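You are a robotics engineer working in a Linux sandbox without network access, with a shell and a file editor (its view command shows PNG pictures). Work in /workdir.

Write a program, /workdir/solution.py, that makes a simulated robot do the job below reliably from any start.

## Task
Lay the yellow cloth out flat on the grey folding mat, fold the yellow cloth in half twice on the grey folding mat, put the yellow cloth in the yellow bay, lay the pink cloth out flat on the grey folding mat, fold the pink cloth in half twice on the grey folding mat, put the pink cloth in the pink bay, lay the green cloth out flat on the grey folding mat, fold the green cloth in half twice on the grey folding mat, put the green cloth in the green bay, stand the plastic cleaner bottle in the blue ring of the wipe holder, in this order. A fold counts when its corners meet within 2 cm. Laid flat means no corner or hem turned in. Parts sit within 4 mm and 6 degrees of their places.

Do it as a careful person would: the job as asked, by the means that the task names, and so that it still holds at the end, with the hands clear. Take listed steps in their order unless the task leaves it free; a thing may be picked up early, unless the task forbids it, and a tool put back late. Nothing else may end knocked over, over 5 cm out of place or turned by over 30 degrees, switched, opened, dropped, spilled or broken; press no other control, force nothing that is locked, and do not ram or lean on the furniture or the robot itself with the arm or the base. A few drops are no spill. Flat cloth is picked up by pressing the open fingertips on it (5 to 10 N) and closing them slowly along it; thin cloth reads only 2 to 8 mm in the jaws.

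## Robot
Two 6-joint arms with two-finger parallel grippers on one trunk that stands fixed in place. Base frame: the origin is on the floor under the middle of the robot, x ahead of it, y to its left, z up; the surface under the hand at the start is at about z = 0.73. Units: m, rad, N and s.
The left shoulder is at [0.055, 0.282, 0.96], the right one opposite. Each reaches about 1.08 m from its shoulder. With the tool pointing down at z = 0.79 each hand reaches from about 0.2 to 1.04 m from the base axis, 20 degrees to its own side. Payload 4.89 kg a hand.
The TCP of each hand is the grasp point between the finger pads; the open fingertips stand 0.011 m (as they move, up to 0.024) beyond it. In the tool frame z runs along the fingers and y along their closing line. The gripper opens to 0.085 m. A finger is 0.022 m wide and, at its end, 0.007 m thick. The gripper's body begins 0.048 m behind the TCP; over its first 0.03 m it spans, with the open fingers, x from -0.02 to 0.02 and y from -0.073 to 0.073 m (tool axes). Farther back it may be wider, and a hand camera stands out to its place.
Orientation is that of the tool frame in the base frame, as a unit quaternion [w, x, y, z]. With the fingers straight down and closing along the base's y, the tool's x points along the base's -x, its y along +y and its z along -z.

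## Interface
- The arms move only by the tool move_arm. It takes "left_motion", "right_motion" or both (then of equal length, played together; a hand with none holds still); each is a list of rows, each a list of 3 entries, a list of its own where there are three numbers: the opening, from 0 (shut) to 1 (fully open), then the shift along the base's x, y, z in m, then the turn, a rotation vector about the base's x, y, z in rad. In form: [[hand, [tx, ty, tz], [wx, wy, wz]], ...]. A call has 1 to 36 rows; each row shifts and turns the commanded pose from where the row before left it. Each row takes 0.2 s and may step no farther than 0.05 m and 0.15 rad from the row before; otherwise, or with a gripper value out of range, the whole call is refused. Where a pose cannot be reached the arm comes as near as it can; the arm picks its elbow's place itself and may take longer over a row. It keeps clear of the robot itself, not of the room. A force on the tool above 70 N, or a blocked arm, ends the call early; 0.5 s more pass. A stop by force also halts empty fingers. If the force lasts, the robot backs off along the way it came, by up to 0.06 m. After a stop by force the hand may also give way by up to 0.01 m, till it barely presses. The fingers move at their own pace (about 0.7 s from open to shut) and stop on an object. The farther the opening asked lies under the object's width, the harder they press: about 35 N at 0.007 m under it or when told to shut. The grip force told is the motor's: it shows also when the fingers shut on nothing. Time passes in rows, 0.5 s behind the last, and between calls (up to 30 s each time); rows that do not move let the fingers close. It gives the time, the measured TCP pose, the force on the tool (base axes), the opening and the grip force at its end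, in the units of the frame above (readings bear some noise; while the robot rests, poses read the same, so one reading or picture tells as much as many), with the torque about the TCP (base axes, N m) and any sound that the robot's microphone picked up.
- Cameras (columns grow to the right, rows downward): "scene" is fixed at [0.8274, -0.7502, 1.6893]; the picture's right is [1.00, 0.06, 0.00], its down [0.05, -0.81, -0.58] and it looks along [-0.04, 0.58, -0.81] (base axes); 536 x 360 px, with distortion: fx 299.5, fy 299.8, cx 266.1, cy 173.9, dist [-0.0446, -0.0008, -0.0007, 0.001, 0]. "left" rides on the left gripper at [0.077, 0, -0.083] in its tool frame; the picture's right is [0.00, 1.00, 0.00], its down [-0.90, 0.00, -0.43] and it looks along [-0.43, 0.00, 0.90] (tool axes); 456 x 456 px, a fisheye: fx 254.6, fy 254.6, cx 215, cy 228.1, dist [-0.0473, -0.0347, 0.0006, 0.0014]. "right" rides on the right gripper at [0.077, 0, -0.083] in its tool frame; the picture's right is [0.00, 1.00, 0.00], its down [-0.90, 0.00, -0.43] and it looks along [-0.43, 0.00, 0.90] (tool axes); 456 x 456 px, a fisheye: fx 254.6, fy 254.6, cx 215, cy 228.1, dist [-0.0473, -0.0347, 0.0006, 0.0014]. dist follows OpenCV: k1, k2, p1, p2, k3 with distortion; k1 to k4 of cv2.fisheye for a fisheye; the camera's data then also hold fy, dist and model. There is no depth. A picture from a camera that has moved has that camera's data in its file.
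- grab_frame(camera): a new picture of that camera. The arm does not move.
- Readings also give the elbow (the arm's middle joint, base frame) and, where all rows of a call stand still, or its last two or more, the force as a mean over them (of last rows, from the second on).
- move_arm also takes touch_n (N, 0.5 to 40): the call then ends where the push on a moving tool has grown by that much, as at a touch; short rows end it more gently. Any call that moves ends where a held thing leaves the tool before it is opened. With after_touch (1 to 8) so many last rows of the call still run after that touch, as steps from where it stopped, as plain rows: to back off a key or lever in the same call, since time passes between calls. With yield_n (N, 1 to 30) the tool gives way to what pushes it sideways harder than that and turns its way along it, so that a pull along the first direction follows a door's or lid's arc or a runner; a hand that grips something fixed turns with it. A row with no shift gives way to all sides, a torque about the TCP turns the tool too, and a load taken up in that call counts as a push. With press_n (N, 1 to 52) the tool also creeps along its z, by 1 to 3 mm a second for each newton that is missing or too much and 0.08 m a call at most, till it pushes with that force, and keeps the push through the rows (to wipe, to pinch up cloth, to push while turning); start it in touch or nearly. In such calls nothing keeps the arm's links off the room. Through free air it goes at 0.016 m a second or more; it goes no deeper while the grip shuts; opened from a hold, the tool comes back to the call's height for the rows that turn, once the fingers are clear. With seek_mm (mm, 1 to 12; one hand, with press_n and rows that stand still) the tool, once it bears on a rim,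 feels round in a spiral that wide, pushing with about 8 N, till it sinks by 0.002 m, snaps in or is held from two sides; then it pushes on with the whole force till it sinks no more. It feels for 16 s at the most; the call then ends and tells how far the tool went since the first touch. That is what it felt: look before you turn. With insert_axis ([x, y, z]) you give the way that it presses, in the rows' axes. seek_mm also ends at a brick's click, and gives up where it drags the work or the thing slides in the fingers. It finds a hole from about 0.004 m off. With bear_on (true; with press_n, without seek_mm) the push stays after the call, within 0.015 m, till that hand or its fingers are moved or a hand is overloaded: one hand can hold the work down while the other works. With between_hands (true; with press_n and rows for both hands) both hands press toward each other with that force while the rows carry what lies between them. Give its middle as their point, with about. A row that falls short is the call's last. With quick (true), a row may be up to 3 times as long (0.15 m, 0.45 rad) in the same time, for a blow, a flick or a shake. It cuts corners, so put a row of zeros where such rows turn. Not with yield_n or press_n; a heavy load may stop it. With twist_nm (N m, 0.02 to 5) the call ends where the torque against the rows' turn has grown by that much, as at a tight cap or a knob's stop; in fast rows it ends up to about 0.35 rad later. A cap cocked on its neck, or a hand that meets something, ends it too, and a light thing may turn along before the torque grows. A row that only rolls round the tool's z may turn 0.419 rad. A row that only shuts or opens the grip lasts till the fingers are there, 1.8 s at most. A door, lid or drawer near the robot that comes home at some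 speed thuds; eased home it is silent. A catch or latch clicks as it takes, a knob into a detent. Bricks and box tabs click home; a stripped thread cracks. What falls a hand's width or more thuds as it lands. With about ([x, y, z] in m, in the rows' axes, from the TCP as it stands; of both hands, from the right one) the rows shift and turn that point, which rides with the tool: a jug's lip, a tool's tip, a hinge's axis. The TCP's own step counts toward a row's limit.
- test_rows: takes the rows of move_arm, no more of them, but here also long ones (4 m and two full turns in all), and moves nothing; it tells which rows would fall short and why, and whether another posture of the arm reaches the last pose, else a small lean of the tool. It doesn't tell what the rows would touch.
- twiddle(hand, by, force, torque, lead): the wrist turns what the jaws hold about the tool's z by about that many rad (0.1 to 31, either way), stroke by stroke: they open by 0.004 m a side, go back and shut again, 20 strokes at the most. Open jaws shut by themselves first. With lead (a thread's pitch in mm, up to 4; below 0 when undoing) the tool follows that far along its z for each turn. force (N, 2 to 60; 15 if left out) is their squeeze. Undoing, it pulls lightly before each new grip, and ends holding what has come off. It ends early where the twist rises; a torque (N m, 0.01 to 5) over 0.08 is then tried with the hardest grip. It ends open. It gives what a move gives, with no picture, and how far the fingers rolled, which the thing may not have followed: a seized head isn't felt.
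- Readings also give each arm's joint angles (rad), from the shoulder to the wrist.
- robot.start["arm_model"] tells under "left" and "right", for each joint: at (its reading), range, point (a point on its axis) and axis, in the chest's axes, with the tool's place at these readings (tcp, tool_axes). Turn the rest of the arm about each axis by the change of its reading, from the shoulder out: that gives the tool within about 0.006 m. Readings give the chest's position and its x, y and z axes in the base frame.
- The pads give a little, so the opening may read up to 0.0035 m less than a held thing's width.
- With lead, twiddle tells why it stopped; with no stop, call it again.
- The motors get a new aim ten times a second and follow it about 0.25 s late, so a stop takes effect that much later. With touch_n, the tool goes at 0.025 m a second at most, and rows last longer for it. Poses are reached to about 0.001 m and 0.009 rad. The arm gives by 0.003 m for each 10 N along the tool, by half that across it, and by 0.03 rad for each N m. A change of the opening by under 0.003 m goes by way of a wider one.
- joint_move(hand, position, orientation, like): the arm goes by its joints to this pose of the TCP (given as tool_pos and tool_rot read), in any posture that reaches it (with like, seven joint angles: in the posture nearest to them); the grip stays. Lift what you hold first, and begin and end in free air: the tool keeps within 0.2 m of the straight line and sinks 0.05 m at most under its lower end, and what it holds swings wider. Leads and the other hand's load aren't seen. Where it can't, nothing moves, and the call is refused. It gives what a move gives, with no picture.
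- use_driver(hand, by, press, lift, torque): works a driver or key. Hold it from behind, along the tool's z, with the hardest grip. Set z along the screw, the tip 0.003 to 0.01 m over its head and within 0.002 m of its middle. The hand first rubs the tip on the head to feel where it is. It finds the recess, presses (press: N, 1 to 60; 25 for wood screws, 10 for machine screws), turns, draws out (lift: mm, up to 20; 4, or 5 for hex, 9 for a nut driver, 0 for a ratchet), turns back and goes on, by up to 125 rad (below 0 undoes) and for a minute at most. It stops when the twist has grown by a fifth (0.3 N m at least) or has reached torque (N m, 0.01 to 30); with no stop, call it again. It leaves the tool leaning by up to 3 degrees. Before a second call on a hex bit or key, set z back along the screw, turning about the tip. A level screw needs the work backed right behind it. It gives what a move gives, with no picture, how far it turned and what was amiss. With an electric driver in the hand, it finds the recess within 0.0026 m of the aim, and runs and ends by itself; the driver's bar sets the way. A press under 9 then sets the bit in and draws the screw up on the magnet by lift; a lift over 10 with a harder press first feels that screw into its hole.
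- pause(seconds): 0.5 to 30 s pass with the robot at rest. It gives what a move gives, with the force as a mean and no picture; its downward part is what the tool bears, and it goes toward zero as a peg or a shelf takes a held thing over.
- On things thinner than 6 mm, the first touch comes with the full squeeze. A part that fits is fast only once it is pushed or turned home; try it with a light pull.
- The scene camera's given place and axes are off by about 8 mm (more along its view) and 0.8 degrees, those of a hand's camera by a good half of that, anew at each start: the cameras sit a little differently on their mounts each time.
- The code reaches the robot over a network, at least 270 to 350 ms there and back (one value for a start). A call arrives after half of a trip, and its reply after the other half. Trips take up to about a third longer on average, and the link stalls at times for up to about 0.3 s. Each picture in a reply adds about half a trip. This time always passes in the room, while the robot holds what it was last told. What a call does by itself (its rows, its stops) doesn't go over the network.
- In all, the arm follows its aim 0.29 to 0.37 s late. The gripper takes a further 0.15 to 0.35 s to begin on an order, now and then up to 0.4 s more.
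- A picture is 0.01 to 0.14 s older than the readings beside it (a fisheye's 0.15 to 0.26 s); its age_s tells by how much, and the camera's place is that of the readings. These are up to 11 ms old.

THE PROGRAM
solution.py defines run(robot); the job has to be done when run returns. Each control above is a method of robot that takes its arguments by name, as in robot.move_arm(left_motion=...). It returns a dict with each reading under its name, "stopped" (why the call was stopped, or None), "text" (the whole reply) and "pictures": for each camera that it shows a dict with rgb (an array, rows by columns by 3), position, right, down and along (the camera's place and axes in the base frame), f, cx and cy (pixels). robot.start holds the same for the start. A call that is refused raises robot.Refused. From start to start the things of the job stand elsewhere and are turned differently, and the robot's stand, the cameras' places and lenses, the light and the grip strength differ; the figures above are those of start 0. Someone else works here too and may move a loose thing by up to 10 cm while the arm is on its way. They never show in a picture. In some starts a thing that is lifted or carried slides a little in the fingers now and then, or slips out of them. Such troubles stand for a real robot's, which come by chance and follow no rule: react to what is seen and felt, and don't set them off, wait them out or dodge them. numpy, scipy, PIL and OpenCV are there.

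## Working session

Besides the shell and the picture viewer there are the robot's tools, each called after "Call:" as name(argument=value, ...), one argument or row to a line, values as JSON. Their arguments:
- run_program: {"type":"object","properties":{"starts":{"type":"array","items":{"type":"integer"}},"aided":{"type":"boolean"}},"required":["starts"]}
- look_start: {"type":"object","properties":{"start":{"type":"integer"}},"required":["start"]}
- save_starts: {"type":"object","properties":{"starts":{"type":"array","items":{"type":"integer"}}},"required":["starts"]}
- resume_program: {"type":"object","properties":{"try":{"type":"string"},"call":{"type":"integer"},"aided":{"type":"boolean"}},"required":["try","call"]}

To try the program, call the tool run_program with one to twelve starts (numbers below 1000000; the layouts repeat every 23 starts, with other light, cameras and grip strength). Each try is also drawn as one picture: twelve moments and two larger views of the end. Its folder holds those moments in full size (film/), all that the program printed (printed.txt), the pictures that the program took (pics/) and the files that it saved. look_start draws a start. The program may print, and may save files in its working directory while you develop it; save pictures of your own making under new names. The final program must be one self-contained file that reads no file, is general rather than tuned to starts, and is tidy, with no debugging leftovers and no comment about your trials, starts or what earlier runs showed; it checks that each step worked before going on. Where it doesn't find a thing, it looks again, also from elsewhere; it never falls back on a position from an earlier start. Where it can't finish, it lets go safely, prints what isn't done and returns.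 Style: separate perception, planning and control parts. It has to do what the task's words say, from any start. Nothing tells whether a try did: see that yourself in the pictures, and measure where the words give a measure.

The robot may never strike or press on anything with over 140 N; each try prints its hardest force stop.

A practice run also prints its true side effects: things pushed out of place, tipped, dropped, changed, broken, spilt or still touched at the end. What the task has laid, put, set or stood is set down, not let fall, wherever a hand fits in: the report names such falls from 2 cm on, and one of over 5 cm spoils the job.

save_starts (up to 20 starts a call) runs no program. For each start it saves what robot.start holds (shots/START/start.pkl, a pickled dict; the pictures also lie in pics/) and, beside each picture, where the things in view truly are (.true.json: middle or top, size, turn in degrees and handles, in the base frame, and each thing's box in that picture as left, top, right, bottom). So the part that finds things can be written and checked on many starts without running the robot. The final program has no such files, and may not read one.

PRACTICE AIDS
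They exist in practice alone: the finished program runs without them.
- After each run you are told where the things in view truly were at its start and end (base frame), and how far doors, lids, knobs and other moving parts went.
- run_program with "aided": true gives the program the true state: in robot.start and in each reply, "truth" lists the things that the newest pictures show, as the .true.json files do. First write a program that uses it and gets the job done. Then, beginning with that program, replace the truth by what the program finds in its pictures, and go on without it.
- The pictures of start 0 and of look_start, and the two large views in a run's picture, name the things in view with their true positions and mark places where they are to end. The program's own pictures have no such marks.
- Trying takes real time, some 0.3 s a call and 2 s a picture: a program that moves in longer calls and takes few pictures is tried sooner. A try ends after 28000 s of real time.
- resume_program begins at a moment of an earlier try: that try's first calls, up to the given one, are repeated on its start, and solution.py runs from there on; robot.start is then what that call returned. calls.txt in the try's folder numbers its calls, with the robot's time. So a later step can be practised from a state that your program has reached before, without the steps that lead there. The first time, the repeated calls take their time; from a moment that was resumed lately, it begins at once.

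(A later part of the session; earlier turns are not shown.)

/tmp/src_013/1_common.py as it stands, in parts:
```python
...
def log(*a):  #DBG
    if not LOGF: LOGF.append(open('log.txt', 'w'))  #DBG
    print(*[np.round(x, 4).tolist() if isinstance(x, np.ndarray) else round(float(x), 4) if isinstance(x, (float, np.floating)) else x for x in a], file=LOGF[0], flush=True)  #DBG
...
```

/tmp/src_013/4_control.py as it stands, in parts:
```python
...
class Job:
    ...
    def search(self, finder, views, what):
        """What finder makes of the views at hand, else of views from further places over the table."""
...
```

View /workdir/view/m.png

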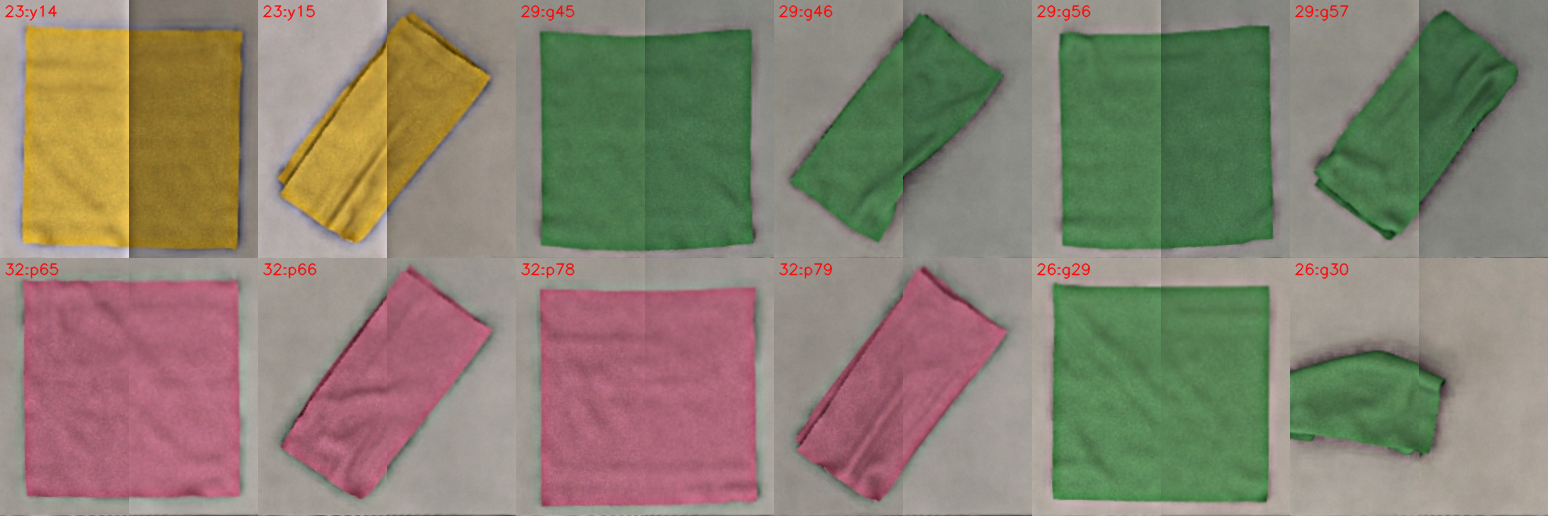

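```bash
cd /workdir; cat > dev/ps.py <<'E'
"""python3 dev/ps.py RUN : grip (gap, force) after closing, easing, lifting"""
import re,glob,sys,numpy as np
R=[]
for d in sorted(glob.glob(f'/workdir/runs/{sys.argv[1]}_start*')):
    for b in re.split(r'\n(?=MODE)',open(d+'/log.txt').read()):
        if 'PINCH' not in b: continue
        ch=re.search(r'chosen ([A-Z]+\d?)',b).group(1); calls=[]
        for l in b.splitlines():
            if l.startswith('t '): calls.append({'t':float(l.split()[1]),'l':l})
            elif ' gap ' in l and l.startswith('  '): calls[-1][l.split()[0]]=(1000*float(l.split()[-2]),float(l.split()[-1]),eval(re.search(r' F (\[.*?\])',l).group(1))[2])
            elif l.startswith('PINCH'): i=len(calls)-1
        for h in ('left','right'):
            if h in calls[i] and i+1<len(calls) and h in calls[i+1] and calls[i][h][0]>1.3:
                R.append(dict(k=d.split('start')[-1],tag=re.search(r'SEE (\w+)',b).group(1),ch=ch,h=h,dt=calls[i-1]['t']-calls[i-2]['t'],a=calls[i-1][h],b=calls[i][h],c=calls[i+1][h],slip='SETBACK' in b))
if __name__=='__main__':
    print(len(R))
    for lo,hi in ((1.3,2),(2,2.5),(2.5,3),(3,4),(4,5),(5,6.5),(6.5,20)):
        for weak in (0,1):
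            S=[r for r in R if lo<=r['b'][0]<hi and (r['b'][1]<15)==weak]
            if S: print(lo,hi,'weak' if weak else 'firm',len(S),'dt %.1f'%np.mean([r['dt'] for r in S]),'Fa %.1f Fb %.1f Fz %.1f %.1f'%tuple(np.median([(r['a'][1],r['b'][1],r['a'][2],r['b'][2]) for r in S],0)),'after lift: gap %.1f'%np.median([r['c'][0] for r in S]),'still weak',sum(r['c'][1]<15 for r in S),'lost',sum(r['c'][0]<1 for r in S))
    for r in R:
        if r['c'][0]<1 or r['ch']=='ST': print(r['k'],r['tag'],r['ch'],r['h'],'%.1f'%r['dt'],[tuple(round(x,1) for x in r[q]) for q in 'abc'])
E
python3 dev/ps.py 013
```

```text
951
1.3 2 firm 34 dt 4.7 Fa 26.1 Fb 35.8 Fz 9.5 3.8 after lift: gap 1.8 still weak 0 lost 1
1.3 2 weak 4 dt 6.6 Fa 8.1 Fb 8.6 Fz 9.5 4.2 after lift: gap 1.9 still weak 4 lost 0
2 2.5 firm 132 dt 5.0 Fa 24.2 Fb 25.9 Fz 9.4 3.7 after lift: gap 2.3 still weak 0 lost 0
2 2.5 weak 47 dt 6.7 Fa 10.2 Fb 9.7 Fz 9.3 3.7 after lift: gap 2.3 still weak 45 lost 1
2.5 3 firm 104 dt 5.1 Fa 25.6 Fb 25.9 Fz 9.2 4.0 after lift: gap 2.5 still weak 2 lost 0
2.5 3 weak 191 dt 6.6 Fa 8.0 Fb 7.1 Fz 9.0 3.7 after lift: gap 2.7 still weak 186 lost 0
3 4 firm 93 dt 4.8 Fa 25.9 Fb 33.6 Fz 9.1 4.6 after lift: gap 3.2 still weak 3 lost 0
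3 4 weak 162 dt 6.6 Fa 7.8 Fb 6.9 Fz 8.9 4.2 after lift: gap 3.0 still weak 135 lost 0
4 5 firm 21 dt 5.1 Fa 25.5 Fb 25.4 Fz 9.2 4.6 after lift: gap 3.8 still weak 0 lost 0
4 5 weak 57 dt 6.7 Fa 6.5 Fb 5.4 Fz 9.3 4.2 after lift: gap 3.2 still weak 34 lost 0
5 6.5 firm 15 dt 5.0 Fa 22.4 Fb 24.8 Fz 9.0 4.6 after lift: gap 3.2 still weak 3 lost 0
5 6.5 weak 28 dt 6.1 Fa 6.2 Fb 5.0 Fz 9.1 4.4 after lift: gap 2.4 still weak 3 lost 4
6.5 20 firm 45 dt 5.1 Fa 22.9 Fb 22.3 Fz 9.1 4.0 after lift: gap 3.8 still weak 11 lost 0
6.5 20 weak 18 dt 5.5 Fa 10.6 Fb 9.5 Fz 8.7 4.1 after lift: gap 2.3 still weak 5 lost 3
23 y7 F2 right 7.4 [(6.8, 6.6, 11.0), (6.1, 5.1, 3.6), (0.2, 21.2, -0.2)]
23 y20 F2 right 3.0 [(2.1, 25.2, 9.7), (1.7, 25.4, 4.7), (0.8, 25.8, 0.2)]
24 y6 ST right 3.6 [(3.5, 35.8, 8.0), (2.8, 35.0, 4.8), (2.8, 35.1, -0.4)]
25 y8 ST right 3.6 [(8.0, 7.9, 7.3), (7.5, 6.6, 4.5), (6.4, 4.0, 0.0)]
25 p19 ST right 3.6 [(7.6, 6.8, 7.5), (6.9, 4.8, 5.4), (3.3, 24.6, -1.3)]
25 g30 ST right 3.6 [(7.6, 4.3, 8.2), (7.3, 4.0, 5.3), (0.0, 14.7, -1.0)]
25 g64 ST right 3.6 [(8.5, 6.7, 9.2), (7.3, 4.2, 4.1), (0.0, 15.8, 0.0)]
26 y6 ST right 3.6 [(3.3, 23.1, 8.0), (3.3, 22.8, 3.6), (3.3, 22.6, 0.2)]
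26 p20 ST right 3.6 [(3.2, 22.5, 8.0), (3.2, 22.7, 4.0), (3.2, 22.5, -0.6)]
26 g29 F1 right 6.6 [(5.8, 3.0, 8.9), (5.7, 2.6, 4.0), (0.0, 17.7, -0.9)]
26 g37 ST right 4.2 [(3.2, 22.6, 7.9), (3.2, 22.9, 4.3), (3.2, 22.8, -1.1)]
27 y7 ST right 3.7 [(6.7, 9.4, 10.3), (4.8, 5.1, 4.2), (3.9, 2.4, 0.3)]
27 p27 ST right 3.6 [(3.5, 6.7, 7.2), (3.5, 6.7, 4.5), (3.5, 6.3, 0.4)]
27 g36 P2 left 6.5 [(6.6, 4.4, 9.2), (6.0, 3.2, 3.9), (0.0, 16.3, -1.3)]
27 g49 ST right 3.6 [(2.8, 3.8, 8.6), (2.8, 3.5, 3.5), (2.8, 3.4, -0.4)]
28 y6 F2 left 7.0 [(6.5, 5.8, 10.3), (5.6, 3.2, 3.6), (0.0, 17.7, -1.3)]
28 y25 ST right 3.5 [(8.7, 21.4, 7.3), (9.3, 21.1, 2.8), (8.9, 21.8, -0.1)]
28 y33 ST right 4.2 [(3.2, 21.9, 7.6), (3.2, 22.0, 4.5), (3.2, 21.8, -0.6)]
28 p41 ST right 3.6 [(7.4, 9.8, 9.5), (3.2, 21.9, 4.7), (3.2, 21.5, -0.6)]
28 g50 ST right 3.5 [(7.9, 7.6, 6.7), (6.2, 4.1, 4.9), (3.3, 21.4, -0.4)]
29 y8 ST right 4.1 [(3.2, 33.9, 8.5), (3.2, 33.5, 5.2), (3.2, 34.1, -0.1)]
29 p32 ST right 3.4 [(3.1, 33.8, 8.6), (3.1, 33.8, 4.5), (3.1, 33.8, -0.3)]
29 g68 S0 right 6.5 [(2.7, 5.4, 9.6), (2.4, 5.0, 3.3), (0.8, 34.1, 0.2)]
30 y22 ST right 3.5 [(2.6, 44.5, 8.1), (2.6, 44.3, 5.8), (2.6, 44.9, 0.1)]
30 p33 ST right 3.6 [(3.7, 13.6, 8.1), (3.4, 12.0, 2.4), (3.4, 11.9, 0.4)]
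30 g50 ST right 4.2 [(3.2, 44.8, 7.9), (3.2, 44.3, 6.2), (3.2, 45.1, -0.4)]
31 y8 ST right 3.5 [(3.4, 12.7, 7.6), (3.4, 13.4, 4.6), (3.4, 13.7, -0.2)]
32 y37 ST right 3.7 [(6.7, 11.2, 8.0), (6.1, 7.5, 6.6), (2.3, 39.8, -0.4)]
33 y8 ST right 3.6 [(5.2, 28.9, 9.3), (4.3, 25.7, 3.6), (3.6, 42.0, -0.3)]
34 y7 ST right 3.6 [(6.1, 9.5, 7.2), (3.1, 25.9, 4.4), (3.1, 25.9, -0.9)]
34 p30 ST right 3.6 [(6.9, 9.8, 8.5), (6.0, 7.6, 5.0), (3.5, 25.7, -0.3)]
34 g35 P2 right 6.6 [(8.1, 10.8, 9.9), (7.8, 10.0, 4.0), (0.2, 21.4, 1.5)]
34 g44 ST right 4.2 [(3.1, 25.5, 9.6), (3.1, 26.1, 4.9), (3.1, 26.1, 0.4)]
```

```bash
cd /workdir; python3 - <<'E'
import re,glob,numpy as np,collections
Z=collections.defaultdict(list)
for d in sorted(glob.glob('/workdir/runs/013_start*')):
    for b in re.split(r'\n(?=MODE)',open(d+'/log.txt').read()):
        m=re.search(r'chosen ([A-Z]+\d?)',b)
        if not m: continue
        L=b.splitlines()
        for i,l in enumerate(L):
            if "'press_n': 9.0" in l:
                for x in L[i+1:i+3]:
                    q=re.match(r' +(\w+) (\[.*?\]) err (\[.*?\]).*lean (\S+) F (\[.*?\]) gap (\S+)',x)
                    if q: Z[(m.group(1),q.group(1) if m.group(1)=='F2' else '', 'open' if float(q.group(6))>0.011 else 'shut', round(float(q.group(4)),1))].append(eval(q.group(2))[2])
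for k in sorted(Z):
    if len(Z[k])>5: print(k,len(Z[k]),np.round(np.percentile(Z[k],[10,50,90])*1000,1))
E
grep -A8 "chosen ST" runs/013_start26/log.txt | head -12 | cut -c1-220; cat runs/013_start26/calls.txt | sed -n '40,48p' | cut -c1-300
```

```text
('F1', '', 'shut', 0.0) 112 [758.4 758.6 758.7]
('F2', 'left', 'open', 0.3) 23 [759.  759.4 759.7]
('F2', 'left', 'open', 0.4) 28 [759.6 760.  760.1]
('F2', 'left', 'shut', 0.3) 23 [759.4 760.3 760.4]
('F2', 'left', 'shut', 0.4) 28 [760.2 760.5 760.7]
('F2', 'right', 'shut', 0.3) 22 [760.2 760.5 760.9]
('F2', 'right', 'shut', 0.4) 28 [760.6 760.8 761.1]
('K0', '', 'shut', 0.0) 72 [757.1 758.9 759.7]
('P1', '', 'shut', 0.0) 102 [757.1 758.6 759.4]
('P2', '', 'shut', 0.0) 274 [758.5 758.7 759.3]
('S0', '', 'shut', 0.0) 206 [757.1 758.8 760.3]
('ST', '', 'shut', 0.1) 26 [759.6 759.8 761. ]
('T0', '', 'shut', 0.0) 86 [756.8 759.2 760.4]
('TOW', '', 'open', 0.0) 238 [758.4 758.6 758.8]
chosen ST {'right': ([0.823, -0.062], 1.6)}
t 192.1 real 547 rows 17 {} []
     left [0.5975, 0.378, 1.0096] err [-2.5, -2.0, -1.4] yaw 0.00 lean 0.00 F [0.4, -0.4, -0.8] gap 0.0853 0.1
     right [0.8256, -0.0616, 0.7603] err [1.7, 0.7, 0.9] yaw 1.60 lean 0.06 F [0.6, -0.3, -0.3] gap 0.0424 0.0
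t 195.7 real 563 rows 13 {'press_n': 9.0} []
     right [0.8052, -0.0629, 0.7596] err [2.3, -0.0, 0.2] yaw 1.60 lean 0.06 F [5.4, 0.5, 8.0] gap 0.0033 23.1
t 197.2 real 571 rows 2 {} []
     right [0.8036, -0.0632, 0.7596] err [-1.6, -0.3, -0.5] yaw 1.59 lean 0.06 F [2.3, -0.2, 3.6] gap 0.0033 22.8
PINCH {'right': 0.0033}
--
chosen ST {'right': ([0.821, -0.059], 1.49)}
t 549.6 real 1814 rows 16 {} []
40 92.2 s grab_frame
41 96.9 s move_arm
42 103.5 s move_arm
43 105.8 s move_arm
44 108.2 s move_arm
45 109.6 s move_arm
46 112.5 s move_arm
47 118.1 s move_arm
48 118.4 s grab_frame
```

```bash
cd /workdir && ls && wc -l src/* && ls dev
```

```text
dev
pics
runs
shots
solution.py
src
start0
view
   98 src/1_common.py
  569 src/2_perception.py
  635 src/3_planning.py
  403 src/4_control.py
 1705 total
acts.py
base.py
build.py
cal.py
cz.py
e1.py
e2.py
e3.py
e4.py
f2.py
fm.py
folds.py
guard.py
lib.py
lib0.py
mock.py
montage.py
pinches.py
ps.py
pstat.py
raw.py
replan.py
seq.py
show.py
st.py
t_cal.py
t_hold.py
t_tips.py
tw.py
x10.py
x11.py
x12.py
x13.py
x8.py
x9.py
xbuild.sh
xcommon.py
zoom.py
```

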